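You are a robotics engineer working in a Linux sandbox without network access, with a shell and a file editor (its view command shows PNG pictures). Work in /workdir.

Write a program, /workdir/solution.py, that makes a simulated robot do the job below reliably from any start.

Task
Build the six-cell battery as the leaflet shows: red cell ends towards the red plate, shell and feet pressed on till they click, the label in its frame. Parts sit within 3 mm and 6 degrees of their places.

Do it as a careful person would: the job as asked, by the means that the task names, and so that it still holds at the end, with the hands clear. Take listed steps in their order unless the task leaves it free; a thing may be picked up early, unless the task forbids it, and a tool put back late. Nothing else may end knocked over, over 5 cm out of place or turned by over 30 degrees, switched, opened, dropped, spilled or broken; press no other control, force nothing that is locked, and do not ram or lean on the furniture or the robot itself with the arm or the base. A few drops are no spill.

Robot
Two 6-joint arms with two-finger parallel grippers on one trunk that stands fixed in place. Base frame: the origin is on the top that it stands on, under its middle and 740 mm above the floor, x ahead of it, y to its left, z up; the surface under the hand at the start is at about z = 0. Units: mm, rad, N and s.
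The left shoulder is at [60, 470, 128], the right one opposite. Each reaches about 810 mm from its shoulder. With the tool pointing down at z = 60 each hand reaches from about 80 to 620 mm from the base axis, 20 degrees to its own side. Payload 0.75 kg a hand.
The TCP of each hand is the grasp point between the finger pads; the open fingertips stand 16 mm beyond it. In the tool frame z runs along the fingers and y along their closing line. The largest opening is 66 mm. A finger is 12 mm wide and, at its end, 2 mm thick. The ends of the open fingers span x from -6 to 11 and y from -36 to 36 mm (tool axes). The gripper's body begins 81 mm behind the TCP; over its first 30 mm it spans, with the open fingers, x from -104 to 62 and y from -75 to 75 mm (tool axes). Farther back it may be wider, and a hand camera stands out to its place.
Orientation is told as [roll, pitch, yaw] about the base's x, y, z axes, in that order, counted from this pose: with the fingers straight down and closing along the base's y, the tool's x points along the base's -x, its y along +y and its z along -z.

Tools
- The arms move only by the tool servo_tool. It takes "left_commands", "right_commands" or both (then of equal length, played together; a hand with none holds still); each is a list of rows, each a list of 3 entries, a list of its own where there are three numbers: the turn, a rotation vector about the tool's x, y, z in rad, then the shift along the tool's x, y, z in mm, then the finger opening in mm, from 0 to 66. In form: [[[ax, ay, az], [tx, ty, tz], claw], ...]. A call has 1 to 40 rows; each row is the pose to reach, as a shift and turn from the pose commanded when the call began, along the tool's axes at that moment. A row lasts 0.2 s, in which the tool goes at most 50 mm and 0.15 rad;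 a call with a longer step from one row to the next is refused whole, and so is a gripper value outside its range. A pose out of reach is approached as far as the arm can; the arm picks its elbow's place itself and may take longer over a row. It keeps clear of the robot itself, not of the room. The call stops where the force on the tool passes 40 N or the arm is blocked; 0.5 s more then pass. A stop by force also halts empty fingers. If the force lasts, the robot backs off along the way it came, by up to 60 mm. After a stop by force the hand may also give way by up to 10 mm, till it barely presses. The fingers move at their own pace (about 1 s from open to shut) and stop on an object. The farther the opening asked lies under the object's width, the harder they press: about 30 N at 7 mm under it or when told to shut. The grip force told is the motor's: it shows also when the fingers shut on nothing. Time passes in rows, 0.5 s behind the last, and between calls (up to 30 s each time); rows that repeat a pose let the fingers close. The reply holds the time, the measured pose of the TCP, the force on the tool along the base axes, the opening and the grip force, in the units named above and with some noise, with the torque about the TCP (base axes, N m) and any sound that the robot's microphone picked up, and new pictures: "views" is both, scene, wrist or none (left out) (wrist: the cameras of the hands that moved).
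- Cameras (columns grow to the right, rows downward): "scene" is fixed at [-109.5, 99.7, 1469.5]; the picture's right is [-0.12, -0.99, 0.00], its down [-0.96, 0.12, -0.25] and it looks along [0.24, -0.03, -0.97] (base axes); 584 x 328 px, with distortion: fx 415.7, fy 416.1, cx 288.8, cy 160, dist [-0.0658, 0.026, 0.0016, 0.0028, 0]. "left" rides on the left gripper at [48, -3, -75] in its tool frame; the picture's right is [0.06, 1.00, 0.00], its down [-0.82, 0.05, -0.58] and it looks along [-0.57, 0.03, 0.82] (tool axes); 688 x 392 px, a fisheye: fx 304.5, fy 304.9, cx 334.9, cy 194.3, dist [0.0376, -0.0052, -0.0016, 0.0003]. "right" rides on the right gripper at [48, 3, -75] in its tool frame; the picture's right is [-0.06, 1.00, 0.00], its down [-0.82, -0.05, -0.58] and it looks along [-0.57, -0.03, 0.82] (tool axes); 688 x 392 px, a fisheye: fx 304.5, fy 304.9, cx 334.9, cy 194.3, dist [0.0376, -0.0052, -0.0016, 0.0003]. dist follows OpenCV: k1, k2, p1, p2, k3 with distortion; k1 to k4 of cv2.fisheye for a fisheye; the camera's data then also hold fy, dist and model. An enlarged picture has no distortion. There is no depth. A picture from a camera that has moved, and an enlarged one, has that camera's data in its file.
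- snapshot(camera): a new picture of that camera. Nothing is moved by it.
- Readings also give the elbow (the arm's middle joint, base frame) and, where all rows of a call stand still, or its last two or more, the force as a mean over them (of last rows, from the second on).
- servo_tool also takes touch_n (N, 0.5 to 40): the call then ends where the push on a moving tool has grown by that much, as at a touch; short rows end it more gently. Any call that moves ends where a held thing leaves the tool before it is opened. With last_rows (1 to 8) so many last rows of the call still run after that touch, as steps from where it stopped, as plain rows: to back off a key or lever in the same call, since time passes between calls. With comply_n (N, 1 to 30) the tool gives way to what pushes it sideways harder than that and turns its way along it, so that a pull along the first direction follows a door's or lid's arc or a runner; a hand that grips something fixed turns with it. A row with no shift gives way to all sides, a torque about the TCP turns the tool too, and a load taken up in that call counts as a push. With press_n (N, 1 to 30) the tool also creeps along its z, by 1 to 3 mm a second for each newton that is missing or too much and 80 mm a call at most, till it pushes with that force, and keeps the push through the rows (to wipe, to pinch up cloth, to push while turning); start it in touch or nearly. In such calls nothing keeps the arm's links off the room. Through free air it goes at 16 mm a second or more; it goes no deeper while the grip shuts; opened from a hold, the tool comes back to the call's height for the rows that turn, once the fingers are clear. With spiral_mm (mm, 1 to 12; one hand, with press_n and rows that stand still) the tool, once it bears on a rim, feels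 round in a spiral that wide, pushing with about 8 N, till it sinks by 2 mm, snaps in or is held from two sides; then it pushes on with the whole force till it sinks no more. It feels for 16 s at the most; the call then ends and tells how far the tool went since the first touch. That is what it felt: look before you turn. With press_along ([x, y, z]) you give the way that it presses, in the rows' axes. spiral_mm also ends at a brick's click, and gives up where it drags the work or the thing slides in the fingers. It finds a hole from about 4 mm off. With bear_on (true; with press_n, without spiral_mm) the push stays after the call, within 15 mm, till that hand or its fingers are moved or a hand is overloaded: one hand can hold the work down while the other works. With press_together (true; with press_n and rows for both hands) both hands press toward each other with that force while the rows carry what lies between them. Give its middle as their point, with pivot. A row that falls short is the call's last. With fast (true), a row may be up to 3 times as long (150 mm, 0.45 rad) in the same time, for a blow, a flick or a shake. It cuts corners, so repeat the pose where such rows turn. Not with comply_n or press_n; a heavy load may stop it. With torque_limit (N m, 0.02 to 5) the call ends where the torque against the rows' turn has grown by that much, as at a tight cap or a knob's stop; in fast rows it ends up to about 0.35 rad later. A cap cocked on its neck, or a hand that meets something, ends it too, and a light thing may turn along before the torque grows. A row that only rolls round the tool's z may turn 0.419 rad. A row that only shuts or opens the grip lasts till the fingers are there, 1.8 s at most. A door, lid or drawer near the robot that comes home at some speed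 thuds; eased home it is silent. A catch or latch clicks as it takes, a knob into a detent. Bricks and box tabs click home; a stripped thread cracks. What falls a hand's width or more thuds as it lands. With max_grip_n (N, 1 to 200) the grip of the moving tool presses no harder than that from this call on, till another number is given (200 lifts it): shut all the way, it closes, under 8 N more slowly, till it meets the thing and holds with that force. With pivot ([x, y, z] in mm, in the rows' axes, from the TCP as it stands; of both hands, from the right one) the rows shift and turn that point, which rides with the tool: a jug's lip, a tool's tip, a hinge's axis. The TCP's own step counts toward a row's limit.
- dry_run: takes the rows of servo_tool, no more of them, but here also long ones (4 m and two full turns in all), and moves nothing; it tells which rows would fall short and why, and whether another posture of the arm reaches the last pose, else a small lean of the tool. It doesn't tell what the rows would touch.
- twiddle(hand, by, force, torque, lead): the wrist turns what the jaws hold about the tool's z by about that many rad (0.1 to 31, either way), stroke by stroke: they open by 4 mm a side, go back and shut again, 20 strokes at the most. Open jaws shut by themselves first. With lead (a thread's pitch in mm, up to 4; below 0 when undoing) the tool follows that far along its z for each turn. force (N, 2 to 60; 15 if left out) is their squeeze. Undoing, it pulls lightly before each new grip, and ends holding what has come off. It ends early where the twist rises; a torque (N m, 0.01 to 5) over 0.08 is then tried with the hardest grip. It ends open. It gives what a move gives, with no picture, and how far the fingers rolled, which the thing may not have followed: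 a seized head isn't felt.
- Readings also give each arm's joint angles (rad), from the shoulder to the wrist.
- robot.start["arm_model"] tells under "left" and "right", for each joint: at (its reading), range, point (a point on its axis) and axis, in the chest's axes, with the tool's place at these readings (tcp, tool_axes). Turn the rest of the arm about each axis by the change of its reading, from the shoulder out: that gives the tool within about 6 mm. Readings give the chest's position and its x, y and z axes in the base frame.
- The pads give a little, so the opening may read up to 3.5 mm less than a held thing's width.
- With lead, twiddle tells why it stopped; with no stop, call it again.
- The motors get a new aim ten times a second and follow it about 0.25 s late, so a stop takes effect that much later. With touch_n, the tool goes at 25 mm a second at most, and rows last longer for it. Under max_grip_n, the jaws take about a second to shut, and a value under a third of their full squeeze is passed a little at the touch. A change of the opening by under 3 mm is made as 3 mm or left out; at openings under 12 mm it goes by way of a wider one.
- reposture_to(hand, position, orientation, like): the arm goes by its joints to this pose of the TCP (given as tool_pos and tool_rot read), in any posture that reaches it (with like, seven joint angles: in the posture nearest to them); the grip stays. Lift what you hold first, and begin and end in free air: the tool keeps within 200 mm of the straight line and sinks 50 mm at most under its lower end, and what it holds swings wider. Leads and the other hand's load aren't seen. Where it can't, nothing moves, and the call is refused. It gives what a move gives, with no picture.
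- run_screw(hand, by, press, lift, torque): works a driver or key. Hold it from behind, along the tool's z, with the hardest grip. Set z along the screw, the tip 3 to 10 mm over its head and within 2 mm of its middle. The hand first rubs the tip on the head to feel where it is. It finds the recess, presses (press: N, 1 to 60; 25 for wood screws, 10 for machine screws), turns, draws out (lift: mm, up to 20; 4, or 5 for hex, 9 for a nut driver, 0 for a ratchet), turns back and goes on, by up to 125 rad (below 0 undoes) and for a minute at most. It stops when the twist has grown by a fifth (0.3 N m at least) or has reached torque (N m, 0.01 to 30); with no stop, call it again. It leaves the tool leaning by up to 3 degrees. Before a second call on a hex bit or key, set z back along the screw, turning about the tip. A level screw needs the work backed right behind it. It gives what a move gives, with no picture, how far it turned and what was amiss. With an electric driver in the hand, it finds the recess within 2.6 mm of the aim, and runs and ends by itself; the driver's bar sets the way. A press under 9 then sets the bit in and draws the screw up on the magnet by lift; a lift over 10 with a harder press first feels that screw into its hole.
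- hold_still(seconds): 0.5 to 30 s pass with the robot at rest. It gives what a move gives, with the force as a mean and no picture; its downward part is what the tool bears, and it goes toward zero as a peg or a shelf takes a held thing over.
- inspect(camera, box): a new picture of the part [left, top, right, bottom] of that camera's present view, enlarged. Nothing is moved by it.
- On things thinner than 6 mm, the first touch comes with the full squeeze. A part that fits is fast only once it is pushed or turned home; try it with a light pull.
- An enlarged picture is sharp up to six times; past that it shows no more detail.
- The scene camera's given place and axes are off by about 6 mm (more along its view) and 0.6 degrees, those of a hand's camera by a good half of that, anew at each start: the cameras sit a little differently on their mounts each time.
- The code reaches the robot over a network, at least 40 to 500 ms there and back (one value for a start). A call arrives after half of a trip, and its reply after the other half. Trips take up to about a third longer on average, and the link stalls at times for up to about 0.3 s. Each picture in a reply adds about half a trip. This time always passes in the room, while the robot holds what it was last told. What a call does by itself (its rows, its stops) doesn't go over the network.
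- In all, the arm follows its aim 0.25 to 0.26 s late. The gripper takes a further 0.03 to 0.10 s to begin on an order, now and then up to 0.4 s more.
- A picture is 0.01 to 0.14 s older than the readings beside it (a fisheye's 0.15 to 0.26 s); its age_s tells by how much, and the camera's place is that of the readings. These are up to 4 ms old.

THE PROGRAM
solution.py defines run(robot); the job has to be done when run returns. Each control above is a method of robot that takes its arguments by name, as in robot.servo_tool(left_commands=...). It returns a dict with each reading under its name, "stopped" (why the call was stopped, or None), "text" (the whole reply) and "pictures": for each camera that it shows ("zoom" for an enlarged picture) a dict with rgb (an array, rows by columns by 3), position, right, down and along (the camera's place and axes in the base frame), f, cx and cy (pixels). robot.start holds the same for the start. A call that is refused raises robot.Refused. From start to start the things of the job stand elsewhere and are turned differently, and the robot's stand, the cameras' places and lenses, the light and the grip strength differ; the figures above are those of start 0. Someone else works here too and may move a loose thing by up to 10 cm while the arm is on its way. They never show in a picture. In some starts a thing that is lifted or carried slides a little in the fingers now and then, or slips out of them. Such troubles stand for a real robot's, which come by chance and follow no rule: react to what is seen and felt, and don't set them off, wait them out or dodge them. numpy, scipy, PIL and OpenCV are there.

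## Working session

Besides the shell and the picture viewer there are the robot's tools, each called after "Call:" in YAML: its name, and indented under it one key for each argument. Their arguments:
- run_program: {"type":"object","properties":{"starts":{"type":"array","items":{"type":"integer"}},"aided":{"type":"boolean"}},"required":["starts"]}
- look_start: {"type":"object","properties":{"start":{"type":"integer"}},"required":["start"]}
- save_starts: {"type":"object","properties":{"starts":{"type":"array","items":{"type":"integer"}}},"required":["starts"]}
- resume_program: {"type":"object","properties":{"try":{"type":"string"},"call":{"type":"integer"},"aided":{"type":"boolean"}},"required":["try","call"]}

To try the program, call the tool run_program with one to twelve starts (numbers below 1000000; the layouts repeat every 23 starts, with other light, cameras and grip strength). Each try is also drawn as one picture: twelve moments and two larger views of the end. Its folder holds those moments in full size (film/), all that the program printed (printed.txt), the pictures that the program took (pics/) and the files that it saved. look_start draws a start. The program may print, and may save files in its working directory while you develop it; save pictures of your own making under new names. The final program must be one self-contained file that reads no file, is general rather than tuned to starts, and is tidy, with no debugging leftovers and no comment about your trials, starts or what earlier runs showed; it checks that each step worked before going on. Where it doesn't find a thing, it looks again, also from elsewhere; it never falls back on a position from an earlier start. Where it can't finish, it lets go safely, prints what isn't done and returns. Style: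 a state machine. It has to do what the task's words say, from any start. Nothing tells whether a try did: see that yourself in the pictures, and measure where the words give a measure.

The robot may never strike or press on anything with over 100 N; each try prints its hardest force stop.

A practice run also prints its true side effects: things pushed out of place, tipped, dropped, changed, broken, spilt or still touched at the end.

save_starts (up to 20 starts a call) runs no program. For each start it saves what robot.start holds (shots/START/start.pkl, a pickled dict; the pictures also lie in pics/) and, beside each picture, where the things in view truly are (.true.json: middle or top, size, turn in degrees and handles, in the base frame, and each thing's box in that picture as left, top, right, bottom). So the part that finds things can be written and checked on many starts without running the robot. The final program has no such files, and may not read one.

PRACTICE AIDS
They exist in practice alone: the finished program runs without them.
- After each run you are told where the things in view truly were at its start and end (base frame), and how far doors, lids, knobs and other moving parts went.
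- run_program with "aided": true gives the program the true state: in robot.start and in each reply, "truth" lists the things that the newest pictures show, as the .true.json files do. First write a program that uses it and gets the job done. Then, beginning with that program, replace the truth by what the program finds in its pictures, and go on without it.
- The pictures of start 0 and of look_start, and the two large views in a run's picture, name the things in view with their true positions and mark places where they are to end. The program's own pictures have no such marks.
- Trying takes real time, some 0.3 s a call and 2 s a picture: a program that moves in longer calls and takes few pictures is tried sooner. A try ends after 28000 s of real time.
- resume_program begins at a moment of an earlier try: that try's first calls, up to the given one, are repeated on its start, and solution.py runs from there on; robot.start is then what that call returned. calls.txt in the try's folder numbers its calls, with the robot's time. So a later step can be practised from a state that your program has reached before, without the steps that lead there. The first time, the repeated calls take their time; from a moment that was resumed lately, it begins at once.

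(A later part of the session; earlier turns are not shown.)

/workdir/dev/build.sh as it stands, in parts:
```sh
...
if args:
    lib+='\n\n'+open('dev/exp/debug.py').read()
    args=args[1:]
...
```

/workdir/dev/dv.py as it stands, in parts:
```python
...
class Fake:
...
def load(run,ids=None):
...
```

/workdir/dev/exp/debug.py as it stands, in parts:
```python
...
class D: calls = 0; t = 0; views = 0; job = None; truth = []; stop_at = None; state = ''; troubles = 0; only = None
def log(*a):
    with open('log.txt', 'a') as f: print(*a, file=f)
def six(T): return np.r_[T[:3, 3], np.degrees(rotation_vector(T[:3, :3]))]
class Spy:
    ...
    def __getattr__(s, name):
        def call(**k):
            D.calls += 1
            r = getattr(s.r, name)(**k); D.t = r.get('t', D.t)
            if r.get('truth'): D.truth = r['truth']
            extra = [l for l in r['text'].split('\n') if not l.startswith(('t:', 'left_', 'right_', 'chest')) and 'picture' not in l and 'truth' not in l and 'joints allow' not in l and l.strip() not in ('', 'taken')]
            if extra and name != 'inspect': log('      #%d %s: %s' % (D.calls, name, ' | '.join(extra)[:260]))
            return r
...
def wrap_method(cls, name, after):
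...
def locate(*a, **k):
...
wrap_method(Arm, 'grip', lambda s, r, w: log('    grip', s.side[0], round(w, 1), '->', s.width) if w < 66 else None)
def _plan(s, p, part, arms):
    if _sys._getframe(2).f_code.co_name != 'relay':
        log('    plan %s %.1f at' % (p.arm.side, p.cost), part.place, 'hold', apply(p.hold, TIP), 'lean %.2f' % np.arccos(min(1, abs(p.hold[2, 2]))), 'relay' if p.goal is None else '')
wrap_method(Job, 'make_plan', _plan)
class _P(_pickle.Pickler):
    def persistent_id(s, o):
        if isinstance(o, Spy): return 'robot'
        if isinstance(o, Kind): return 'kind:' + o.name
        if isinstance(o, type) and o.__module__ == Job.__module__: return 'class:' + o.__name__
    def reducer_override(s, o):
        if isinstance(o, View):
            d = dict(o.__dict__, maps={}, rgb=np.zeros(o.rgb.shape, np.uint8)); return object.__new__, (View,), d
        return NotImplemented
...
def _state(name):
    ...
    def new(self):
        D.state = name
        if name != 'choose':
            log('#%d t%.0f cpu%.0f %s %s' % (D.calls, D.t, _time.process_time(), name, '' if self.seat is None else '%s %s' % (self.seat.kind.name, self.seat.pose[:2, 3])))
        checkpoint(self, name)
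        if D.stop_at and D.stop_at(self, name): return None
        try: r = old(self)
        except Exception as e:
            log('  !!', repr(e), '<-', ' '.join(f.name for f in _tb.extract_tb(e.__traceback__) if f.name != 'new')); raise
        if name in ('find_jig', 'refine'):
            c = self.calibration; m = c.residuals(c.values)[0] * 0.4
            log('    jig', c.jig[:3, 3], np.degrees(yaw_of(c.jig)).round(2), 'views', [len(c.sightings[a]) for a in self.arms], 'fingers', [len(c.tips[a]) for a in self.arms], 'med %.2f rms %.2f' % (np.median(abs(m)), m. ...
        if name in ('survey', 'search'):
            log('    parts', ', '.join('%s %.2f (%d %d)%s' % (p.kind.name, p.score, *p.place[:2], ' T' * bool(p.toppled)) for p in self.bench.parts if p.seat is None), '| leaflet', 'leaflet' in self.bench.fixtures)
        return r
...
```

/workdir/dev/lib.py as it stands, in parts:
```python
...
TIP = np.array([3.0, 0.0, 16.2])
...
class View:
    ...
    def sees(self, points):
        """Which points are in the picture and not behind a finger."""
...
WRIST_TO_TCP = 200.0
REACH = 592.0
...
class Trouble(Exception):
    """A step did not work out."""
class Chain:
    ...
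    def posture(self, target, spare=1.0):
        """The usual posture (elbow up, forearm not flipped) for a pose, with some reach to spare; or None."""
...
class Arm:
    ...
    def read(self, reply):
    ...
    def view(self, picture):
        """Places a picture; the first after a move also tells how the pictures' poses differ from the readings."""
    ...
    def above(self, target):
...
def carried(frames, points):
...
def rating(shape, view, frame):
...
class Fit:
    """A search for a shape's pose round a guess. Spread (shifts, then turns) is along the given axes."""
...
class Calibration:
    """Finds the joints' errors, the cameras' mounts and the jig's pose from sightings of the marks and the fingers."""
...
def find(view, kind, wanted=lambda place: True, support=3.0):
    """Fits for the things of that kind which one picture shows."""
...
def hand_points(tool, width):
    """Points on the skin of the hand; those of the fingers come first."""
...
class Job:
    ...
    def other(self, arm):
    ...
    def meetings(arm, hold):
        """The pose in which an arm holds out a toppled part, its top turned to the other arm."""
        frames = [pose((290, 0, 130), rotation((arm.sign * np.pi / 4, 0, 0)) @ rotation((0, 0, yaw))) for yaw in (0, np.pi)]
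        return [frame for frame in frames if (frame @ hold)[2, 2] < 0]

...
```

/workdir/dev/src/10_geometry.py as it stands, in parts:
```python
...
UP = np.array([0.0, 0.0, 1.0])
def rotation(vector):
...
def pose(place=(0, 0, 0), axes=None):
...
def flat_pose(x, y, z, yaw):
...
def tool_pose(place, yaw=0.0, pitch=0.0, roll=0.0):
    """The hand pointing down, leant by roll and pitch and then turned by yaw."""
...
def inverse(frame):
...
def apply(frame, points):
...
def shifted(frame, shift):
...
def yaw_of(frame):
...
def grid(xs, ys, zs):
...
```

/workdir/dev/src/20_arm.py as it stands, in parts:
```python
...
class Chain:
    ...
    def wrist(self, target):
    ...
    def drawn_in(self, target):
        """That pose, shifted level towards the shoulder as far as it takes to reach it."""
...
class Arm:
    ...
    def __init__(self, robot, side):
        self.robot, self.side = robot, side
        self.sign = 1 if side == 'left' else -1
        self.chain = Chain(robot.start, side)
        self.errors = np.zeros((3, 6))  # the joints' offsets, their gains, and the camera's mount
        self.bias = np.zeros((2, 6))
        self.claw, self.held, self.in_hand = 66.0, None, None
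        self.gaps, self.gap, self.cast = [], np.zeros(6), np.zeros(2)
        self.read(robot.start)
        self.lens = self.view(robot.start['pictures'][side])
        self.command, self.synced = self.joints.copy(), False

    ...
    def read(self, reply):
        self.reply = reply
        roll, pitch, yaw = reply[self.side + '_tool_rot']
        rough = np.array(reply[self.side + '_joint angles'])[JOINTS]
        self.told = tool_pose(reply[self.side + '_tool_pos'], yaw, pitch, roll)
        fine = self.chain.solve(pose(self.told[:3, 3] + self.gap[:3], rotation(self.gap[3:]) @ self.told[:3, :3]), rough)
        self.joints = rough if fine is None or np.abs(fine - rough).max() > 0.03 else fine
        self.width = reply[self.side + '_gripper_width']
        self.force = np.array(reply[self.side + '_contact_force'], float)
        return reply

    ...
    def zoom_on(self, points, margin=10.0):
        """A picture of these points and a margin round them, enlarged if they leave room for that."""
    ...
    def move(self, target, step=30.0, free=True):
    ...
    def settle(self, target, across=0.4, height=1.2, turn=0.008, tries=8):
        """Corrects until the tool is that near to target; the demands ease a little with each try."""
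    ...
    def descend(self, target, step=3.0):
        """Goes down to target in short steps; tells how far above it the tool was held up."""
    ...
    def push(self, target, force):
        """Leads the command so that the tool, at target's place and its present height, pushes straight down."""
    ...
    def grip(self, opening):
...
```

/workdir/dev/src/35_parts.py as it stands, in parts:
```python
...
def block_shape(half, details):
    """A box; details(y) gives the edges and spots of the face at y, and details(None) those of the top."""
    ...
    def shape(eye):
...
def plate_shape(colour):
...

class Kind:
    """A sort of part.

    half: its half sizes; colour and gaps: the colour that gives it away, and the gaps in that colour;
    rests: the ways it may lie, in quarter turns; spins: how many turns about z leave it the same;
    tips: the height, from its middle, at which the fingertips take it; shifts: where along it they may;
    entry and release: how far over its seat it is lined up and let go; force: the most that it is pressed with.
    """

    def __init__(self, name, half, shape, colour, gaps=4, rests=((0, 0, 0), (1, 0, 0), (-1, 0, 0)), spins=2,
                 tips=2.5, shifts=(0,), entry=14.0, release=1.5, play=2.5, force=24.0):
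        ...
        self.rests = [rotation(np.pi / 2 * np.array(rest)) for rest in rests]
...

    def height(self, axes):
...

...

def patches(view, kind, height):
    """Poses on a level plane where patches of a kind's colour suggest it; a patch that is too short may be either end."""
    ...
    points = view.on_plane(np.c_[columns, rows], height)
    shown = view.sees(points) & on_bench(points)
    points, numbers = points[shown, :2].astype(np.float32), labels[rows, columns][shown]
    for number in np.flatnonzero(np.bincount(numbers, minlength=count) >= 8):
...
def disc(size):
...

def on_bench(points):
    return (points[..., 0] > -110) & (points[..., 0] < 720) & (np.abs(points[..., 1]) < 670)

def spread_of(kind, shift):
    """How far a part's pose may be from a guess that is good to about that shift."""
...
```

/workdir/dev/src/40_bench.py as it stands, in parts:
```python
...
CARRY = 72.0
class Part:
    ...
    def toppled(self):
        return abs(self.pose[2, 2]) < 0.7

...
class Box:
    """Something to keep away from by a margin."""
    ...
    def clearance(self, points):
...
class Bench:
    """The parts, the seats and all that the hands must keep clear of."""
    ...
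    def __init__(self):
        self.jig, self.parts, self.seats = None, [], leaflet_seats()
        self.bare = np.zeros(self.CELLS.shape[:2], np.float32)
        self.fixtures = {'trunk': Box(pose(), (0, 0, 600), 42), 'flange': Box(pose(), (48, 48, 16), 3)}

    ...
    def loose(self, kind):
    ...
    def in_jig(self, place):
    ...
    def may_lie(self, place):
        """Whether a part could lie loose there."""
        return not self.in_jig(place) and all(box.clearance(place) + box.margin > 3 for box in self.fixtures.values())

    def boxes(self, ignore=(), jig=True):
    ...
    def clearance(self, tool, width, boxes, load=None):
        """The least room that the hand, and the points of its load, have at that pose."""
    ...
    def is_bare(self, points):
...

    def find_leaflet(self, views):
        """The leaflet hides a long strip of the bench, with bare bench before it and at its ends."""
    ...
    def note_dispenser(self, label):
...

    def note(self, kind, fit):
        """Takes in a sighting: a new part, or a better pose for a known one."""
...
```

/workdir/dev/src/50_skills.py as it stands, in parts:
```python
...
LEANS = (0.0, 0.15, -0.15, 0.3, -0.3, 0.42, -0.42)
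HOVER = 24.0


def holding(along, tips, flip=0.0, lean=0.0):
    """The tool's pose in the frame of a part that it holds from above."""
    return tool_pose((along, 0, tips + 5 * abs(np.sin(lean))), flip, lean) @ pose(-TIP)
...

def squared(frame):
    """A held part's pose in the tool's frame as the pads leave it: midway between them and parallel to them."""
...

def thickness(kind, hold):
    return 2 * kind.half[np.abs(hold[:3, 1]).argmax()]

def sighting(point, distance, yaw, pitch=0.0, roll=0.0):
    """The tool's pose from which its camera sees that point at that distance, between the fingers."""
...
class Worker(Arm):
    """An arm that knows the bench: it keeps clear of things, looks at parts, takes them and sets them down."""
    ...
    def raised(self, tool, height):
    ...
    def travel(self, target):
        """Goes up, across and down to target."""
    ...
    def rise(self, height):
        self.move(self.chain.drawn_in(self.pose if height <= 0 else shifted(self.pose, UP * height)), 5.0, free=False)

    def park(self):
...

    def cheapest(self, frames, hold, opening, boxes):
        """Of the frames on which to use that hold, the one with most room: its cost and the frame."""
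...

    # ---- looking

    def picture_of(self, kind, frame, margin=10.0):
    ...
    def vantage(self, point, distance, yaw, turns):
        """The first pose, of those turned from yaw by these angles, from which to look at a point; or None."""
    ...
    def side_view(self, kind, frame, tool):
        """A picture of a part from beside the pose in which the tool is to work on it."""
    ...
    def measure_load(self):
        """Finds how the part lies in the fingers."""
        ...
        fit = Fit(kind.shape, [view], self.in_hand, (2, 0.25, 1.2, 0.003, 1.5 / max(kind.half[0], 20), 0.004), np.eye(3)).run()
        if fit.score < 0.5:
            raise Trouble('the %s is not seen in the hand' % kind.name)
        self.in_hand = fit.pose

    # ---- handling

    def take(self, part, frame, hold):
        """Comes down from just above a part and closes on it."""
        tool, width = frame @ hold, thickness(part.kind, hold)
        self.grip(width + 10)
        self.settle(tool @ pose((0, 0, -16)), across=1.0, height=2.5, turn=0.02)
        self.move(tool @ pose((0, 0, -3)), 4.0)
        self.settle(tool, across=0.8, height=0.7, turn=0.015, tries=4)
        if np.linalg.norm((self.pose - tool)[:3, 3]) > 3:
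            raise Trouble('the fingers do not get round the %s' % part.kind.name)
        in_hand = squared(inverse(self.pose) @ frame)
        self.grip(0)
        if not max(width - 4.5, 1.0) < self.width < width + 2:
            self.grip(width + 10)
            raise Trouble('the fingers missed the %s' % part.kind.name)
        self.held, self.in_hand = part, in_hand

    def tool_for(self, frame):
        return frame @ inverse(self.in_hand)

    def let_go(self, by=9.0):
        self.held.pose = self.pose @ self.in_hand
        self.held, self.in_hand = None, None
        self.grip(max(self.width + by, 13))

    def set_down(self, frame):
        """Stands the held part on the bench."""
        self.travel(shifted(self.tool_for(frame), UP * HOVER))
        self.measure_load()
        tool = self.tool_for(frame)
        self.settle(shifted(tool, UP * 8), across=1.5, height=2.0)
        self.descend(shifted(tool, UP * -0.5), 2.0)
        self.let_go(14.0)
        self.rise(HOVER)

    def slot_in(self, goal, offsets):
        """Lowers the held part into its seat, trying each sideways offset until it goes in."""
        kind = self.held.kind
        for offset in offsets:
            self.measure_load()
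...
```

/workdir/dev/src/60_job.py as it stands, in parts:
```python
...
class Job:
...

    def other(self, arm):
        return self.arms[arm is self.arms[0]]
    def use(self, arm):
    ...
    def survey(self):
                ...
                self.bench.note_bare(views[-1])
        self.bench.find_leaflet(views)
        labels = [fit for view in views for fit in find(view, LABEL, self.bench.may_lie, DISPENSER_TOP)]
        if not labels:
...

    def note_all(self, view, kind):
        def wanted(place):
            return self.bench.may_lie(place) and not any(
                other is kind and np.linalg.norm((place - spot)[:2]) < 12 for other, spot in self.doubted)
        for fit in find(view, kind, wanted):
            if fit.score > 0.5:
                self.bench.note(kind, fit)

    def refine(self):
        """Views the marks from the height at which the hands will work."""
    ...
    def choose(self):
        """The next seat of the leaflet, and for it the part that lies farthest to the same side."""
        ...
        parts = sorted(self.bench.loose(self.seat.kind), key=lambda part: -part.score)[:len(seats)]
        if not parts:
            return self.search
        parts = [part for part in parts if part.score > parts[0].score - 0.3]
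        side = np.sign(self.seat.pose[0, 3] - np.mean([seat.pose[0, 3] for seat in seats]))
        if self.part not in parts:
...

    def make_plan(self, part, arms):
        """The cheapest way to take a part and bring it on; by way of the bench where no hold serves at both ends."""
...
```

View /workdir/pics/m.png

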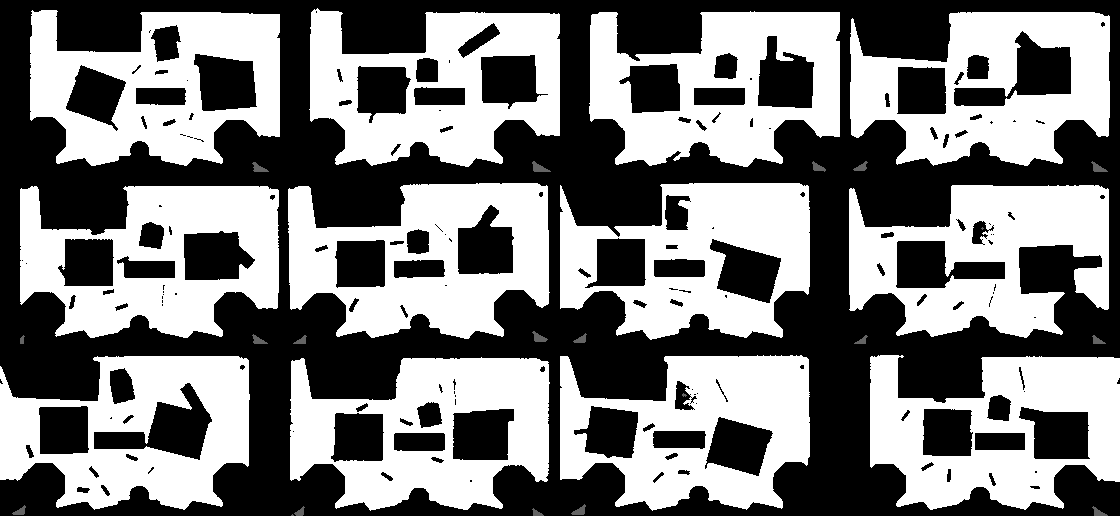

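```bash
cd /workdir && python3 - <<'EOF'
p='dev/src/35_parts.py'; s=open(p).read()
a=s.index('class Kind:'); b=s.index('def patches(')
s=s[:a]+'''UPRIGHT = ((0, 0, 0),)
EITHER_WAY = UPRIGHT + ((0, 0, 2),)
UP_OR_FLAT = UPRIGHT + ((1, 0, 0), (-1, 0, 0))
LEAFLET_SHEET = pose(axes=rotation((0, 0.46, 0))) @ pose((0, 0, 148))


class Kind:
    """A sort of part."""

    def __init__(self, name, half, shape, colour, gaps, sure, rests=UP_OR_FLAT, spins=2, tips=2.5, shifts=(0, 8, -8),
                 entry=14.0, release=1.5, play=5.0, force=24.0):
        self.name, self.half, self.shape = name, np.array(half, float), shape
        self.colour, self.gaps = colour, gaps  # the colour that gives it away, and the width of gaps in that colour
        self.sure = sure  # the least score of a close picture that does show it
        self.rests = [rotation(np.pi / 2 * np.array(rest)) for rest in rests]  # the ways it may lie
        self.spins = [flat_pose(0, 0, 0, 2 * np.pi * k / spins) for k in range(spins)]  # turns that leave it the same
        self.tips, self.shifts = tips, shifts  # the fingertips take it at this height, at one of these places along it
        self.entry, self.release = entry, release  # it is lined up, and let go, this far over its seat
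        self.play = play  # held up by less than this, it has entered its seat
        self.force = force  # the most that it is pressed with

    def height(self, axes):
        """How high its middle is when it lies like that on the bench."""
        return self.half[2] if self is CELL else np.abs(axes[2]) @ self.half

    def corners(self, frame):
        return apply(frame, grid((-1, 1), (-1, 1), (-1, 1)) * self.half)


BLACK_PLATE = Kind('black plate', (20.5, 2, 9), plate_shape('dark'), 'dark', 9, 0.8)
WHITE_PLATE = Kind('white plate', (20.5, 2, 9), plate_shape('cream'), 'cream', 9, 0.7)
RED_PLATE = Kind('red plate', (20.5, 2, 9), plate_shape('red'), 'red', 11, 0.8)
BOARD = Kind('board', (60, 3, 9), block_shape((60, 0.8, 9), board_details), 'green', 15, 0.65, shifts=(0, 14, -14, 25, -25))
CONNECTOR = Kind('connector', (20, 3, 9), block_shape((20, 3, 9), connector_details), 'yellow', 4, 0.8)
CELL = Kind('cell', (32.5, 9, 9), cell_shape, 'teal', 4, 0.88, EITHER_WAY, spins=1, tips=-3.0, shifts=(0, 7, -7, 14, -14),
            entry=24.0, release=6.5, play=2.5)
SHELL = Kind('upper shell', (112, 29, 7.5), shell_shape, 'grey', 1, 0.8, UPRIGHT, tips=0.5, shifts=(0, 12, -12),
             entry=15.0, release=1.0, play=4.0, force=30.0)
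FOOT = Kind('foot', (8, 8, 4), foot_shape, 'dark', 4, 0.95, UPRIGHT, spins=12, tips=-2.0, shifts=(0,),
            entry=7.5, release=0.0, play=3.5, force=30.0)
LABEL = Kind('label', (45, 19, 0.1), label_shape, 'white', 1, 0.8, EITHER_WAY)
PLATES = (BLACK_PLATE, WHITE_PLATE, RED_PLATE)


'''+s[b:]
s=s.replace('''    shown = view.sees(points) & on_bench(points)
''','''    shown = view.sees(points) & (np.abs(points[:, :2] - (300, 0)) < (420, 760)).all(1)
''')
a=s.index('def on_bench('); b=s.index('def spread_of(')
s=s[:a]+s[b:]
open(p,'w').write(s)

p='dev/src/40_bench.py'; s=open(p).read()
s=s.replace('''        self.bare = np.zeros(self.CELLS.shape[:2], np.float32)
''','''        self.bare, self.top = np.zeros(self.CELLS.shape[:2], np.float32), None
''')
s=s.replace('''        return not self.in_jig(place) and all(box.clearance(place) + box.margin > 3 for box in self.fixtures.values())
''','''        return self.top.clearance(place) < 0 and all(box.clearance(place) + box.margin > 3 for box in self.fixtures.values())
''')
s=s.replace('''    def find_leaflet(self, views):''','''    def find_edges(self):
        """The bench's top is the box round the largest bare patch; the room's wall is behind it."""
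        mask = cv2.morphologyEx((self.bare > 0.5).astype(np.uint8), cv2.MORPH_OPEN, disc(3))
        labels = cv2.connectedComponents(mask)[1]
        if not labels.any():
            raise Trouble('the bench is not seen')
        points = self.CELLS[labels == 1 + np.bincount(labels.ravel())[1:].argmax()]
        self.top = Box(pose((points.max(0) + points.min(0)) / 2), np.ptp(points, axis=0) / 2 + 100 * UP, 0)
        self.fixtures['wall'] = Box(pose((points[:, 0].max() + 60, 0, 0)), (50, 800, 800), 0)

    def find_leaflet(self, views):''')
a=s.index('    def note(self, kind, fit):')
s=s[:a]+'''    def overlapping(self, kind, frame):
        """The loose parts that lie where a part of that kind would at that pose."""
        box = Box(frame, kind.half, 3)
        return [part for part in self.parts if part.seat is None and (part.kind is LABEL) == (kind is LABEL)
                and min(part.box().clearance(frame[:3, 3]) - 2, box.clearance(part.place)) < 0]

    def note(self, kind, fit):
        """Takes in a sighting: a new part, or a better pose for a known one."""
        others = self.overlapping(kind, fit.pose)
        if not any(part.score >= fit.score + 0.25 * (part.kind is not kind) for part in others):
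            self.forget([part for part in others if fit.score > part.score + 0.25 * (part.kind is not kind)])
            self.parts.append(Part(kind, fit.pose, fit.score))

    def forget(self, parts):
        self.parts = [part for part in self.parts if part not in parts]
'''
open(p,'w').write(s)
EOF
cat > dev/src/45_plans.py <<'EOF'
# --------------------------------------------------------------------------- choosing an arm and a hold

LEANS = (0.0, 0.15, -0.15, 0.3, -0.3, 0.42, -0.42, 0.55, -0.55)
RELAY = 9.0  # the cost of standing a part on the bench and taking it anew

# A plan: the arm; the turn from the part's pose to its pose in the shut fingers, and the tool's pose in that;
# and the pose to bring it to, or None if it has to go by way of the bench.
Plan = namedtuple('Plan', 'cost arm turn hold goal')


def holding(along, tips, yaw=0.0, lean=0.0):
    """The tool's pose in the frame of a part that it holds from above."""
    return tool_pose((along, 0, tips + 4 * abs(np.sin(lean))), yaw, lean) @ pose(-TIP)


def thickness(kind, hold):
    return 2 * kind.half[np.abs(hold[:3, 1]).argmax()]


def handing_place(kind):
    """How far from a part's middle each of two hands holds it."""
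    return min(kind.half[0] - 9, 14)


def holds(part):
    """The ways to take a part, each with its cost and whether it also serves to put the part in."""
    kind = part.kind
    if part.toppled:
        upright = pose(axes=rotation((np.sign(part.pose[2, 1]) * -np.pi / 2, 0, 0)))
        return [(upright @ holding(way * handing_place(kind), 1.0 - kind.half[1], yaw, lean), 10 * abs(lean), True)
                for way in (1, -1) for yaw in (0, np.pi) for lean in LEANS[:7]]
    ways = [(holding(along, kind.tips, yaw, lean), abs(along) / 7 + 10 * abs(lean), abs(lean) < 0.5)
            for along in kind.shifts for yaw in ((0, np.pi) if kind is CELL else (0,)) for lean in LEANS]
    if kind in PLATES + (CONNECTOR,):
        ways += [(holding(0, -2.0, np.pi / 2, lean), 3 + 10 * abs(lean), False) for lean in LEANS]
    return ways


def turns(part):
    """The turns by which the fingers may come at a part, each with its cost; a roll tips any but a cell a little."""
    kind = part.kind
    rolls = {CELL: (0.2, 0.4), SHELL: (0.06,), FOOT: ()}.get(kind, () if part.toppled else (0.13,))
    rolls = [(0, 0)] + [(way * roll, 8 * roll if kind is CELL else 6) for roll in rolls for way in (1, -1)]
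    return [(spin @ pose(axes=rotation((roll, 0, 0))), cost) for roll, cost in rolls
            for spin in kind.spins[:1 if part.toppled else None]]


def meetings(arm, hold):
    """The pose in which an arm holds out a toppled part, its top turned to the other arm."""
    frames = [pose((290, 0, 130), rotation((arm.sign * np.pi / 4, 0, 0)) @ rotation((0, 0, yaw))) for yaw in (0, np.pi)]
    return [frame for frame in frames if (frame @ hold)[2, 2] < 0]


def cheapest(options):
    return min(options, key=lambda option: option[0], default=(np.inf, None))


class Planner:
    """Plans for bringing a part to a seat."""

    def __init__(self, bench, arms, part, seat):
        self.bench, self.part, self.seat = bench, part, seat
        self.round_seat = bench.boxes([part] + [other for other in bench.parts if other.kind is CELL or not other.seat], jig=False)
        self.options = []
        for arm in arms:
            for hold, cost, serves in holds(part):
                put, goal = self.putting(arm, hold, part.toppled) if serves else (np.inf, None)
                self.options.append(Plan(cost + put, arm, cost, hold, goal))
        self.least = min(option.cost for option in self.options)
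        self.options = [Plan(option.cost - self.least, option.arm, None, option.hold, option.goal)
                        if part.toppled or option.cost - self.least < RELAY + option.turn else
                        Plan(RELAY + option.turn, option.arm, None, option.hold, None) for option in self.options]

    def putting(self, arm, hold, toppled=False):
        """The cost of putting the part in with that hold, and its pose then."""
        kind = self.part.kind
        goals = meetings(arm, hold) if toppled else [self.bench.goal(self.seat) @ spin for spin in kind.spins]
        return cheapest((arm.cost(goal @ pose(kind.release * UP) @ hold, thickness(kind, hold) + 5, self.round_seat), goal)
                        for goal in goals)

    def best(self, frame, arms):
        """The cheapest plan if the part lies at that pose."""
        boxes, best = self.bench.boxes([self.part]), Plan(np.inf, None, None, None, None)
        for option in sorted(self.options, key=lambda option: option.cost):
            for turn, cost in turns(self.part) if option.arm in arms else ():
                if option.cost + cost < best.cost:
                    cost += option.arm.cost(frame @ turn @ option.hold, thickness(self.part.kind, option.hold) + 8, boxes)
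                    best = cheapest([best, option._replace(cost=option.cost + cost, turn=turn)])
        return best

    def resting_place(self, arm, hold):
        """A bare spot on which that arm can stand the part, and from which it gets to its seat most easily."""
        half, bench = self.part.kind.half, self.bench
        boxes, side = bench.boxes([self.part]), np.sign(bench.goal(self.seat)[1, 3])
        ground = grid(np.linspace(-1, 1, 9) * (half[0] + 10), np.linspace(-1, 1, 5) * (half[1] + 14), (-half[2],))
        frames = np.array([flat_pose(x, y, half[2], yaw) for x, y, yaw in
                           grid(range(110, 450, 15), range(-300, 310, 15), np.arange(8) * np.pi / 4)])
        frames = frames[np.linalg.norm(carried(frames @ hold, np.array([[0, 0, -WRIST_TO_TCP]]))[:, 0] - arm.chain.shoulder, axis=1) < REACH - 14]
        frames = frames[bench.is_bare(carried(frames, ground)).all(1)]
        room = np.min([box.clearance(carried(frames, ground + 10 * UP)).min(1) for box in boxes], 0)
        order = np.argsort(np.abs(frames[:, 1, 3] - side * 25) / 15 - np.minimum(room, 25) / 6)
        best = (np.inf, None)
        for rank, frame in enumerate(frames[order][room[order] > 0][:500]):
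            cost = arm.cost(frame @ hold, thickness(self.part.kind, hold) + 14, boxes)
            if cost < best[0]:
                best = cheapest([best, (cost + self.best(frame, [option.arm for option in self.options]).cost, frame)])
            if best[0] < 2 + rank / 40:
                break
        return best[1]
EOF
python3 - <<'EOF'
p='/workdir/dev/src/50_skills.py'; s=open(p).read()
a=s.index('LEANS ='); b=s.index('def squared(')
s=s[:a]+'HOVER = 24.0\n\n\n'+s[b:]
a=s.index('def thickness('); b=s.index('def sighting(')
s=s[:a]+s[b:]
a=s.index('    def cheapest('); b=s.index('    # ---- looking')
s=s[:a]+'''    def cost(self, tool, opening, boxes):
        """How awkward it is to come down to that pose and work there."""
        joints = self.chain.posture(tool)
        if joints is None or self.chain.posture(shifted(tool, UP * 32), 0.3) is None:
            return np.inf
        room = self.bench.clearance(tool, opening, boxes)
        return max(3 - room, 0) + 2 * max(-room, 0) + 0.2 * abs(joints[5])

'''+s[b:]
open(p,'w').write(s)
EOF
sed -n '/def take/,$p' dev/src/50_skills.py | head -5
```

```text
    def take(self, part, frame, hold):
        """Comes down from just above a part and closes on it."""
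        tool, width = frame @ hold, thickness(part.kind, hold)
        self.grip(width + 10)
        self.settle(tool @ pose((0, 0, -16)), across=1.0, height=2.5, turn=0.02)
```

```bash
cd /workdir && python3 - <<'EOF'
p='dev/src/45_plans.py'; s=open(p).read()
a=s.index('        self.options = []'); b=s.index('    def putting(')
s=s[:a]+'''        ways = [(arm, hold, cost, *(self.putting(arm, hold) if serves else (np.inf, None)))
                for arm in arms for hold, cost, serves in holds(part)]
        self.least = min(cost + put for _, _, cost, put, _ in ways)
        if self.least == np.inf:
            raise Trouble('the seat of the %s is out of reach' % part.kind.name)
        self.options = [Plan(cost + put - self.least, arm, None, hold, goal) if part.toppled or put < self.least + RELAY
                        else Plan(cost + RELAY, arm, None, hold, None) for arm, hold, cost, put, goal in ways]

'''+s[b:]
s=s.replace("def putting(self, arm, hold, toppled=False):","def putting(self, arm, hold):").replace("meetings(arm, hold) if toppled else","meetings(arm, hold) if self.part.toppled else")
s=s.replace("self.bench, self.part, self.seat = bench, part, seat","self.bench, self.arms, self.part, self.seat = bench, arms, part, seat")
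s=s.replace("[option.arm for option in self.options]","self.arms")
open(p,'w').write(s)
p='dev/src/40_bench.py'; s=open(p).read()
s=s.replace("abs(self.pose[2, 2]) < 0.7","abs(self.pose[2, 2]) < 0.55")
open(p,'w').write(s)

p='dev/src/50_skills.py'; s=open(p).read()
a=s.index('    # ---- handling')
s=s[:a]+'''    # ---- handling

    def grips(self, width):
        return max(width - 4.5, 1.0) < self.width < width + 2

    def take(self, part, frame, hold):
        """Comes down from just above a part and closes on it."""
        tool, width = frame @ hold, thickness(part.kind, hold)
        self.grip(max(width + 9, 14))
        self.settle(tool @ pose((0, 0, -16)), across=1.0, height=2.5, turn=0.02)
        self.move(tool @ pose((0, 0, -3)), 4.0)
        self.settle(tool, across=0.8, height=0.7, turn=0.015, tries=4)
        if np.linalg.norm((self.pose - tool)[:3, 3]) > 3.5:
            raise Trouble('the fingers do not get round the %s' % part.kind.name)
        in_hand = squared(inverse(self.pose) @ frame)
        self.grip(0)
        if not self.grips(width):
            raise Trouble('the fingers missed the %s' % part.kind.name)
        self.held, self.in_hand = part, in_hand

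    def tool_for(self, frame):
        return frame @ inverse(self.in_hand)

    def let_go(self, by):
        self.held.pose, self.held = self.pose @ self.in_hand, None
        self.grip(max(self.width + by, 13))

    def set_down(self, frame):
        """Stands the held part on the bench."""
        self.travel(shifted(self.tool_for(frame), UP * HOVER))
        self.measure_load()
        tool = self.tool_for(frame)
        self.settle(shifted(tool, UP * 8), across=1.5, height=2.0)
        self.descend(shifted(tool, UP * -0.8), 2.0)
        self.let_go(14.0)
        self.rise(HOVER)

    def slot_in(self, goal):
        """Lowers the held part into its seat, trying a little to each side until it goes in."""
        kind = self.held.kind
        for offset in ((0, 0), (0, 0), (0, 0.9), (0, -0.9), (1.2, 0), (-1.2, 0)):
            self.measure_load()
            tool = self.tool_for(goal @ pose((*offset, 0)))
            self.settle(shifted(tool, UP * kind.entry))
            if self.descend(shifted(tool, UP * kind.release)) < kind.play:
                return
            self.move(shifted(tool, UP * (kind.entry + 3)), 3.0, free=False)
        raise Trouble('the %s does not go into its seat' % kind.name)

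    def tuck_in(self, goal):
        """Lowers a cell with one end first, slides that end against its plate and lets the other end down."""
        def tool(way, along, height, tilt):
            return self.tool_for(goal @ pose((way * along, 0, height), rotation((0, way * tilt, 0))))
        first = min((1, -1), key=lambda way: np.linalg.norm(self.chain.wrist(tool(way, 0, 20, 0.13))))
        for way, shove in ((first, 2.0), (first, 3.5), (-first, 2.5)):
            self.measure_load()
            self.settle(tool(way, -1.5, CELL.entry, 0.13), across=0.7)
            if self.descend(tool(way, -1.5, 15.5, 0.13)) < CELL.play:
                self.move(tool(way, shove, 15.5, 0.13), 1.2, free=False)
                self.move(tool(way, shove - 0.8, 11.5, 0.0), 1.2, free=False)
                if self.descend(tool(way, shove - 1.4, CELL.release, 0.0)) < CELL.play:
                    return
            self.move(tool(way, 0, CELL.entry + 3, 0.0), 3.0, free=False)
        raise Trouble('the cell does not go between its plates')

    def press(self, tool, force, click=False):
        """Presses with the fingertips, ever harder, until they get to tool or until a click; tells whether they did."""
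        self.travel(shifted(tool, UP * 14))
        self.settle(shifted(tool, UP * 12), across=0.8, height=2.0, turn=0.02)
        self.sounds = ''
        self.descend(tool)
        for share in (0.3, 0.5, 0.7, 0.85, 1.0, 1.0):
            if 'click' in self.sounds if click else self.above(tool) < 0.7:
                break
            self.push(tool, share * force)
        home = 'click' in self.sounds or self.above(tool) < 1.0
        self.move(shifted(tool, UP * 14), 4.0, free=False)
        return home
'''
s=s.replace("if fit.score < 0.5:\n            raise Trouble('the %s is not seen in the hand'","if fit.score < kind.sure - 0.25:\n            raise Trouble('the %s is not seen in the hand'")
s=s.replace('''        self.move(self.chain.drawn_in(self.pose if height <= 0 else shifted(self.pose, UP * height)), 5.0, free=False)''','''        self.move(self.raised(self.pose, self.pose[2, 3] + height), 5.0, free=False)''')
open(p,'w').write(s)
p='dev/src/20_arm.py'; s=open(p).read()
s=s.replace("        self.reply = reply\n","        self.reply, self.sounds = reply, self.sounds + str(reply.get('sound', ''))\n")
s=s.replace("self.claw, self.held, self.in_hand = 66.0, None, None","self.claw, self.held, self.in_hand, self.sounds = 66.0, None, None, ''")
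open(p,'w').write(s)

p='dev/src/60_job.py'; s=open(p).read()
a=s.index('RELAY = 9.0'); b=s.index('    def other(self')
s=s[:a]+'''PATIENCE = 8  # mishaps in a row after which the job is given up


class Job:
    """The state machine. Each state is a method that returns the next state, or None at the end."""

    def __init__(self, robot):
        self.robot, self.bench = robot, Bench()
        self.arms = [Worker(robot, side, self.bench) for side in ('left', 'right')]
        self.calibration = Calibration(self.arms)
        self.seat, self.part, self.arm, self.goal = None, None, None, None
        self.doubted, self.missing, self.mishaps, self.failed = [], None, 0, None

    def run(self, state):
        while state is not None:
            try:
                state = state()
            except (Trouble, self.robot.Refused) as trouble:
                print('Trouble:', trouble)
                self.mishaps += 1
                self.failed = self.failed if state == self.recover else state.__name__
                state = self.recover if self.mishaps <= PATIENCE else self.finish

'''+s[b:]
s=s.replace('''        self.bench.find_leaflet(views)
''','''        self.bench.find_edges()
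        self.bench.find_leaflet(views)
''')
a=s.index('    def note_all('); b=s.index('    def refine(')
s=s[:a]+'''    def note_all(self, view, kind):
        for fit in find(view, kind, lambda place: self.bench.may_lie(place) and not self.bench.in_jig(place)):
            doubted = any(other is kind and np.linalg.norm(place - fit.pose[:3, 3]) < 15 for other, place in self.doubted)
            if fit.score > kind.sure + (0.1 if doubted else -0.15):
                self.bench.note(kind, fit)

'''+s[b:]
a=s.index('    def make_plan(')
s=s[:a]+'''    def look_over(self, place, kind):
        arm = self.use(self.arms[int(place[1] < 0)])
        arm.grip(66)
        for turns in ((0, 0.5, -0.5, 1.0, -1.0), (1.3, -1.3, 2.0, -2.0)):
            tool = arm.vantage(place * (1, 1, 0), 300, 0, turns)
            if tool is not None:
                arm.travel(tool)
                self.note_all(arm.zoom_on(place[None] * (1, 1, 0), 125), kind)

    def search(self):
        """Looks for a missing part: where it was last, beside its fellows, and then all over the bench."""
        kind = self.seat.kind
        places = [] if self.missing is None else [self.missing]
        places += [part.place for part in self.bench.parts if kind in PLATES and part.kind in PLATES and part.seat is None]
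        places += [np.array([x, y, 0.0]) for y in (300, 500, 100, -100, -300, -500) for x in (390, 170)]
        self.missing = None
        for place in places:
            self.look_over(place, kind)
            if any(part.score > kind.sure for part in self.bench.loose(kind)):
                return self.choose
        if self.bench.loose(kind):
            return self.choose
        self.doubted = []
        raise Trouble('no %s is found' % kind.name)

    # ---- moving one part

    def plan(self, planner, arms):
        plan = planner.best(self.part.pose, arms)
        if plan.arm is None:
            self.doubt()
            raise Trouble('the %s is out of reach' % self.part.kind.name)
        return plan

    def doubt(self):
        self.bench.forget([self.part])
        self.doubted.append((self.part.kind, self.part.place))
        if self.part.score > self.part.kind.sure:
            self.missing = self.part.place

    def fetch(self):
        """Measures the part from two sides, takes it and lifts it."""
        part, kind = self.part, self.part.kind
        plan = self.plan(Planner(self.bench, self.arms, part, self.seat), self.arms)
        arm = self.use(plan.arm)
        arm.grip(66)
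        views = [arm.side_view(kind, part.pose, part.pose @ plan.turn @ plan.hold)]
        fit = locate(views[0], kind, part.pose)
        if fit.score < kind.sure:
            self.doubt()
            return self.choose
        part.pose, part.score = fit.pose, fit.score
        self.bench.forget([other for other in self.bench.overlapping(kind, part.pose) if other is not part])
        plan = self.plan(Planner(self.bench, self.arms, part, self.seat), [arm])
        arm.travel(shifted(part.pose @ plan.turn @ plan.hold, UP * HOVER))
        views.append(arm.picture_of(kind, part.pose))
        fit = Fit(kind.shape, views, part.pose, spread_of(kind, 1.5)).run()
        if min(rating(kind.shape, view, fit.pose) for view in views) < kind.sure - 0.1:
            raise Trouble('the %s is not where it was' % kind.name)
        part.pose, self.goal = fit.pose, plan.goal
        arm.take(part, part.pose @ plan.turn, plan.hold)
        arm.rise(HOVER + 6)
        return self.hand_over if part.toppled else self.relay if plan.goal is None else self.insert

    def relay(self):
        """Stands the part on a bare spot from where it can be taken to its seat."""
        frame = Planner(self.bench, self.arms, self.part, self.seat).resting_place(self.arm, inverse(self.arm.in_hand))
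        if frame is None:
            raise Trouble('there is no room to put the %s down' % self.part.kind.name)
        self.arm.set_down(frame)
        return self.fetch

    def hand_over(self):
        """Passes a toppled part to the other hand, which takes it by its faces."""
        giver, taker, part, kind = self.arm, self.other(self.arm), self.part, self.part.kind
        giver.travel(giver.tool_for(self.goal))
        giver.measure_load()
        frame = giver.pose @ giver.in_hand
        along = -np.sign(inverse(giver.in_hand)[0, 3]) * handing_place(kind)
        hold = min((holding(along, kind.tips, yaw) for yaw in (0, np.pi)), key=lambda hold: taker.cost(frame @ hold, 20, []))
        taker.grip(40)
        taker.move(frame @ hold @ pose((0, 0, -90)))
        taker.move(frame @ hold @ pose((0, 0, -HOVER)), 12.0)
        views = [taker.picture_of(kind, frame), giver.picture_of(kind, frame)]
        part.pose = Fit(kind.shape, views, frame, spread_of(kind, 1.5)).run().pose
        taker.take(part, part.pose, hold)
        giver.let_go(14.0)
        giver.move(giver.pose @ pose((0, 0, -70)), 10.0)
        self.use(taker)
        planner = Planner(self.bench, self.arms, part, self.seat)
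        cost, self.goal = planner.putting(taker, hold)
        return self.insert if cost < planner.least + RELAY else self.relay

    def insert(self):
        """Brings the held part over its seat, lowers it in and lets go."""
        arm, kind = self.arm, self.part.kind
        arm.travel(shifted(arm.tool_for(self.goal), UP * (kind.entry + 8)))
        (arm.tuck_in if kind is CELL else arm.slot_in)(self.goal)
        arm.let_go(6.0)
        arm.rise(HOVER)
        return self.check

    def check(self):
        """Looks from two sides whether the part lies in its seat; if it lies askew, it is taken anew."""
        arm, part, kind = self.arm, self.part, self.part.kind
        arm.grip(66)
        views = [arm.picture_of(kind, self.goal), arm.side_view(kind, self.goal, arm.pose)]
        fit = Fit(kind.shape, views, self.goal, spread_of(kind, 2.0)).run()
        part.pose, error = fit.pose, inverse(self.goal) @ fit.pose
        if fit.score < kind.sure - 0.15:
            self.doubt()
            raise Trouble('the %s is not seen in its seat' % kind.name)
        if np.abs(error[:2, 3]).max() > 2.6 or error[2, 3] > kind.release + kind.play + 1:
            raise Trouble('the %s lies askew' % kind.name)
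        return self.press

    def press(self):
        """Presses the part home, and feels that it is down."""
        arm, part, kind = self.arm, self.part, self.part.kind
        arm.grip(12 if kind is CELL else 0)
        top = kind.half[2] - (2.0 if kind is CELL else 0)
        for along in (0, -70, 70) if kind is SHELL else (0,):
            tools = [self.goal @ holding(along, top - 3 * abs(lean), yaw, lean) for lean in LEANS[:7] for yaw in (np.pi / 2, -np.pi / 2, 0, np.pi)
                     if kind is not CELL or yaw in (0, np.pi)]
            tool = next((tool for tool in tools if arm.cost(tool, 0, list(self.bench.fixtures.values())) < 1), None)
            if tool is not None and not arm.press(tool, kind.force, kind in (SHELL, FOOT)):
                raise Trouble('the %s does not go home' % kind.name)
        part.seat, self.seat.part, part.pose, self.mishaps = self.seat, part, self.goal, 0
        return self.choose

    def take_label(self):
        return self.finish

    # ---- the end, and mishaps

    def recover(self):
        """Gets the hands clear after a mishap and decides how to go on."""
        for arm in self.arms:
            if arm.held is not None and not arm.grips(thickness(arm.held.kind, inverse(arm.in_hand))):
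                self.bench.forget([arm.held])
                arm.held, self.missing = None, arm.pose[:3, 3]
            if arm.pose[2, 3] < CARRY - 5:
                arm.grip(0 if arm.held else arm.width + 8)
                arm.rise(min(CARRY - arm.pose[2, 3], 35))
        if self.seat is None:
            return getattr(self, self.failed)
        return self.relay if self.arm.held else self.choose

    def finish(self):
        for arm in self.arms:
            arm.park()
        for seat in self.bench.seats:
            if seat.part is None:
                print('Not done: the %s of step %d' % (seat.kind.name, seat.step))


def run(robot):
    job = Job(robot)
    job.run(job.find_jig)
'''
s=s.replace("        if not parts:\n            return self.search","        if not parts or self.missing is not None:\n            return self.search")
s=s.replace("        parts = [part for part in parts if part.score > parts[0].score - 0.3]\n","        parts = [part for part in parts if part.score > part.kind.sure] or parts[:1]\n")
open(p,'w').write(s)
p='dev/exp/debug.py'; s=open(p).read()
a=s.index('def _plan('); b=s.index('class _P(')
s=s[:a]+'''def _plan(s, p, *a):
    log('    plan %s %.1f at' % (p.arm.side, p.cost), s.part.place, 'hold', apply(p.hold, TIP), 'lean %.2f roll %.2f' % (np.arccos(min(1, abs(p.hold[2, 2]))), np.arccos(min(1, p.turn[2, 2]))), 'relay' if p.goal is None else '')
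wrap_method(Job, 'plan', _plan)
'''+s[b:]
s=s.replace("            if extra and name","            if not hasattr(D, 'keys'): D.keys = set(r)\n            if set(r) - D.keys: log('      new keys', {k: str(r[k])[:80] for k in set(r) - D.keys}); D.keys |= set(r)\n            if extra and name")
s=s.replace("def log(*a):\n    with open('log.txt', 'a') as f: print(*a, file=f)","def log(*a):\n    import re\n    with open('log.txt', 'a') as f: print(re.sub(r'(?<=\\S) +', ' ', ' '.join(map(str, a))).replace('[ ', '['), file=f)")
open(p,'w').write(s)
EOF
dev/build.sh; cat > dev/t24.py <<'EOF'
# offline planning on the true layouts
from dv import *
import time
ALL=pickle.load(open('layouts.pkl','rb'))
W={'cell':CELL,'black':BLACK_PLATE,'white':WHITE_PLATE,'red':RED_PLATE,'protection':BOARD,'connector':CONNECTOR,'foot':FOOT,'upper':SHELL,'label':LABEL}
def jig_y(n):
    P=np.array([t['centre'] for t in ALL[n] if 'plate' in t['name']]); return min((-100,-50,0,50,100),key=lambda y:abs(P[:,1].mean()-290-y))
def world(n):
    F=Fake(n); F.Refused=KeyError; J=Job(F); B=J.bench; y0=jig_y(n); B.jig=flat_pose(275,y0,0,-np.pi/2); B.bare[:]=1; B.find_edges()
    lf=flat_pose(480,357+y0,0,0); B.fixtures['leaflet']=Box(lf @ LEAFLET_SHEET @ pose((5, 0, 0)), (5, 210, 149), 8); B.fixtures['stand']=Box(lf @ pose((100, 0, 0)), (95, 210, 16), 3)
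    for t in ALL[n]:
        k=[W[w] for w in W if w in t['name'].split()]
        if not k: continue
        k=k[0]; P=flat_pose(*t['centre'],np.radians(t['yaw']+(90 if k in PLATES or k is LABEL else 0)))
        if k is BOARD and t['tilt']>45 and t['tilt']<135: P=P@pose(axes=rotation((np.pi/2,0,0)))
        if k is SHELL: P[2,3]-=2.5
        B.parts.append(Part(k,P,1.2))
        if k is LABEL: B.note_dispenser(P)
    B.bare[np.abs(B.CELLS[...,:2]-(305,y0+290)).max(-1)<125]=0; B.bare[np.abs(B.CELLS[...,:2]-(305,y0-300)).max(-1)<130]=0
    return J
if __name__=='__main__':
  for n in map(int,sys.argv[1:]):
    J=world(n); B=J.bench; out=[]; t=time.time()
    while J.choose()==J.fetch:
        p=J.part; s=''
        for k in range(4):
            PL=Planner(B,J.arms,p,J.seat); plan=PL.best(p.pose,J.arms)
            if plan.arm is None: s+='UNREACHABLE'; break
            lean=np.arccos(min(1,abs(plan.hold[2,2]))); roll=np.arccos(min(1,plan.turn[2,2])); room=B.clearance(p.pose@plan.turn@plan.hold,thickness(p.kind,plan.hold)+8,B.boxes([p]))
            s+=plan.arm.side[0]+('(%.0f l%.1f r%.1f room%.0f)'%(plan.cost,lean,roll,room) if (plan.cost%9>4.5 or room<0 or plan.cost>14) else '')
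            if p.toppled: s+='H'; break
            if plan.goal is not None:
                room=B.clearance(plan.goal@pose(p.kind.release*UP)@plan.hold,thickness(p.kind,plan.hold)+5,PL.round_seat); s+='[seat room %.0f]'%room if room<-1.5 else ''
                break
            f=PL.resting_place(plan.arm,plan.hold)
            if f is None: s+='NOSPOT'; break
            p.pose=f
        out.append(p.kind.name[:3]+':'+s); p.seat,J.seat.part,p.pose=J.seat,p,B.goal(J.seat)
    print(n,jig_y(n),' '.join(out),'%.0fs'%(time.time()-t))
EOF
cd dev; export OMP_NUM_THREADS=1; (python3 t24.py $(seq 0 11) > /tmp/a.txt & python3 t24.py $(seq 12 22) > /tmp/b.txt; wait); cat /tmp/a.txt /tmp/b.txt
```

```text
1810 solution.py
0 -100 bla:l whi:l whi:lr red:lr boa:r con:r cel:r[seat room -3] cel:r cel:r[seat room -3] cel:r cel:l[seat room -3] cel:l upp:r foo:r foo:r 4s
1 -100 bla:l whi:l whi:lr red:lr boa:r con:r cel:r[seat room -3] cel:r cel:r[seat room -3] cel:l cel:l[seat room -3] cel:l upp:r foo:r foo:r 4s
2 0 bla:l whi:l whi:l red:lr boa:r con:r cel:l[seat room -3] cel:l cel:l[seat room -3] cel:l cel:l[seat room -3] cel:l upp:r foo:r foo:r 4s
3 0 bla:l whi:l whi:l red:lr boa:r con:r cel:r[seat room -3] cel:l cel:l[seat room -3] cel:l(31 l0.0 r0.0 room-9) cel:l(5 l0.4 r0.0 room7)[seat room -3] cel:l upp:r foo:r foo:r 5s
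4 0 bla:l whi:l whi:l red:lr boa:r con:r cel:r[seat room -3] cel:l cel:l[seat room -3] cel:l cel:l[seat room -3] cel:l upp:r foo:l foo:r 4s
5 -100 bla:l whi:l whi:lr red:lr boa:r con:r cel:r[seat room -3] cel:r cel:l[seat room -3] cel:l cel:l[seat room -3] cel:l upp:r foo:r 4s
6 -50 bla:l whi:l whi:l(5 l0.4 r0.0 room19) red:lr boa:rH con:r cel:r[seat room -3] cel:r cel:r[seat room -3] cel:l cel:l[seat room -3] cel:l upp:r foo:r foo:r 4s
7 0 bla:l whi:l whi:l red:lr boa:rH con:r cel:r[seat room -3] cel:r cel:l[seat room -3] cel:l cel:l[seat room -3] cel:l upp:r foo:l foo:r 4s
8 -50 bla:l whi:l whi:l(5 l0.4 r0.0 room19) red:lr boa:r con:r cel:l[seat room -3] cel:r cel:l[seat room -3] cel:l(5 l0.0 r0.2 room3) cel:l[seat room -3] cel:l upp:r foo:r(5 l0.4 r0.0 room4) foo:r 5s
9 -100 bla:l whi:l whi:lr red:lr boa:r con:r(18 l0.4 r0.0 room1)r cel:r[seat room -3] cel:r cel:r[seat room -3] cel:r cel:l[seat room -3] cel:l upp:r foo:r foo:r 6s
10 0 bla:l whi:l whi:l red:lr boa:r con:r cel:r[seat room -3] cel:l cel:l[seat room -3] cel:l cel:l[seat room -3] cel:l upp:r foo:r foo:r 5s
11 100 bla:l whi:l whi:l red:l boa:l con:r cel:l[seat room -3] cel:l cel:l[seat room -3] cel:l cel:l[seat room -3] cel:l upp:r foo:rl foo:r 4s
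12 0 bla:l whi:l whi:l red:lr boa:l con:r cel:l(5 l0.1 r0.2 room4)[seat room -3] cel:r cel:l[seat room -3] cel:l cel:l[seat room -3] cel:l upp:r foo:r 4s
13 100 bla:l whi:l whi:l red:l boa:r con:l cel:r[seat room -3] cel:l cel:l[seat room -3] cel:l cel:l[seat room -3] cel:l upp:r foo:l foo:r 3s
14 -100 bla:l whi:l whi:lr red:lr boa:r con:r cel:r[seat room -3] cel:r cel:r[seat room -3] cel:r cel:l[seat room -3] cel:l upp:r foo:r foo:r 4s
15 0 bla:l whi:l whi:l red:lr boa:r con:r cel:r[seat room -3] cel:l cel:l[seat room -3] cel:l cel:l[seat room -3] cel:l upp:r foo:r foo:r 4s
16 100 bla:l whi:l whi:l red:l boa:r con:r cel:l[seat room -3] cel:l cel:l[seat room -3] cel:l cel:l[seat room -3] cel:l upp:r foo:rl foo:r 3s
17 0 bla:l whi:l whi:l red:lr boa:r con:r cel:r[seat room -3] cel:l cel:l[seat room -3] cel:l cel:l[seat room -3] cel:l upp:r foo:r foo:r 4s
18 -100 bla:l whi:l whi:lr red:lr boa:r con:r cel:r[seat room -3] cel:r cel:r[seat room -3] cel:l cel:l[seat room -3] cel:l upp:r foo:r foo:r 4s
19 -100 bla:l whi:l whi:lr red:lr boa:r con:r cel:r[seat room -3] cel:r cel:r[seat room -3] cel:r cel:l[seat room -3] cel:l upp:r foo:r foo:r 4s
20 100 bla:l whi:l whi:l red:l boa:r con:l cel:r[seat room -3] cel:l cel:l[seat room -3] cel:l cel:l[seat room -3] cel:l upp:r foo:l(5 l0.4 r0.0 room10) foo:r 3s
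21 -100 bla:l whi:l whi:lr red:lr boa:r con:r cel:r[seat room -3] cel:r cel:l(34 l0.1 r0.4 room-8)[seat room -3] cel:l cel:l[seat room -3] cel:l upp:r foo:r foo:r 5s
22 -50 bla:l whi:l whi:l(5 l0.4 r0.0 room19) red:lr boa:r con:r cel:r[seat room -3] cel:r cel:r[seat room -3] cel:l cel:l(5 l0.0 r0.4 room1)[seat room -3] cel:l upp:r foo:r foo:r 4s
```

```bash
cd /workdir/dev && cat > t25.py <<'EOF'
from t24 import *
for n in (3,21):
    J=world(n); B=J.bench; J.seat=B.seats[6]
    for p in B.loose(CELL):
        plan=Planner(B,J.arms,p,J.seat).best(p.pose,J.arms); T=p.pose@plan.turn@plan.hold; P=hand_points(T,26)
        names={id(b):k for k,b in B.fixtures.items()}
        r=sorted([(round(b.clearance(P).min(),1),k) for k,b in B.fixtures.items()]+[(round(q.box().clearance(P).min(),1),q.kind.name) for q in B.parts if q is not p])
        if r[0][0]<0: print(n,p.place,np.degrees(yaw_of(p.pose)),r[:3],[q.place for q in B.parts if q.kind is LABEL])
EOF
python3 t25.py; cd ..; dev/build.sh d
```

```text
21 [474. 199.   9.] 81.0 [(np.float64(-7.9), 'leaflet'), (np.float64(-4.4), 'stand'), (np.float64(14.2), 'red plate')] [array([391., -90.,  75.])]
1923 solution.py
```

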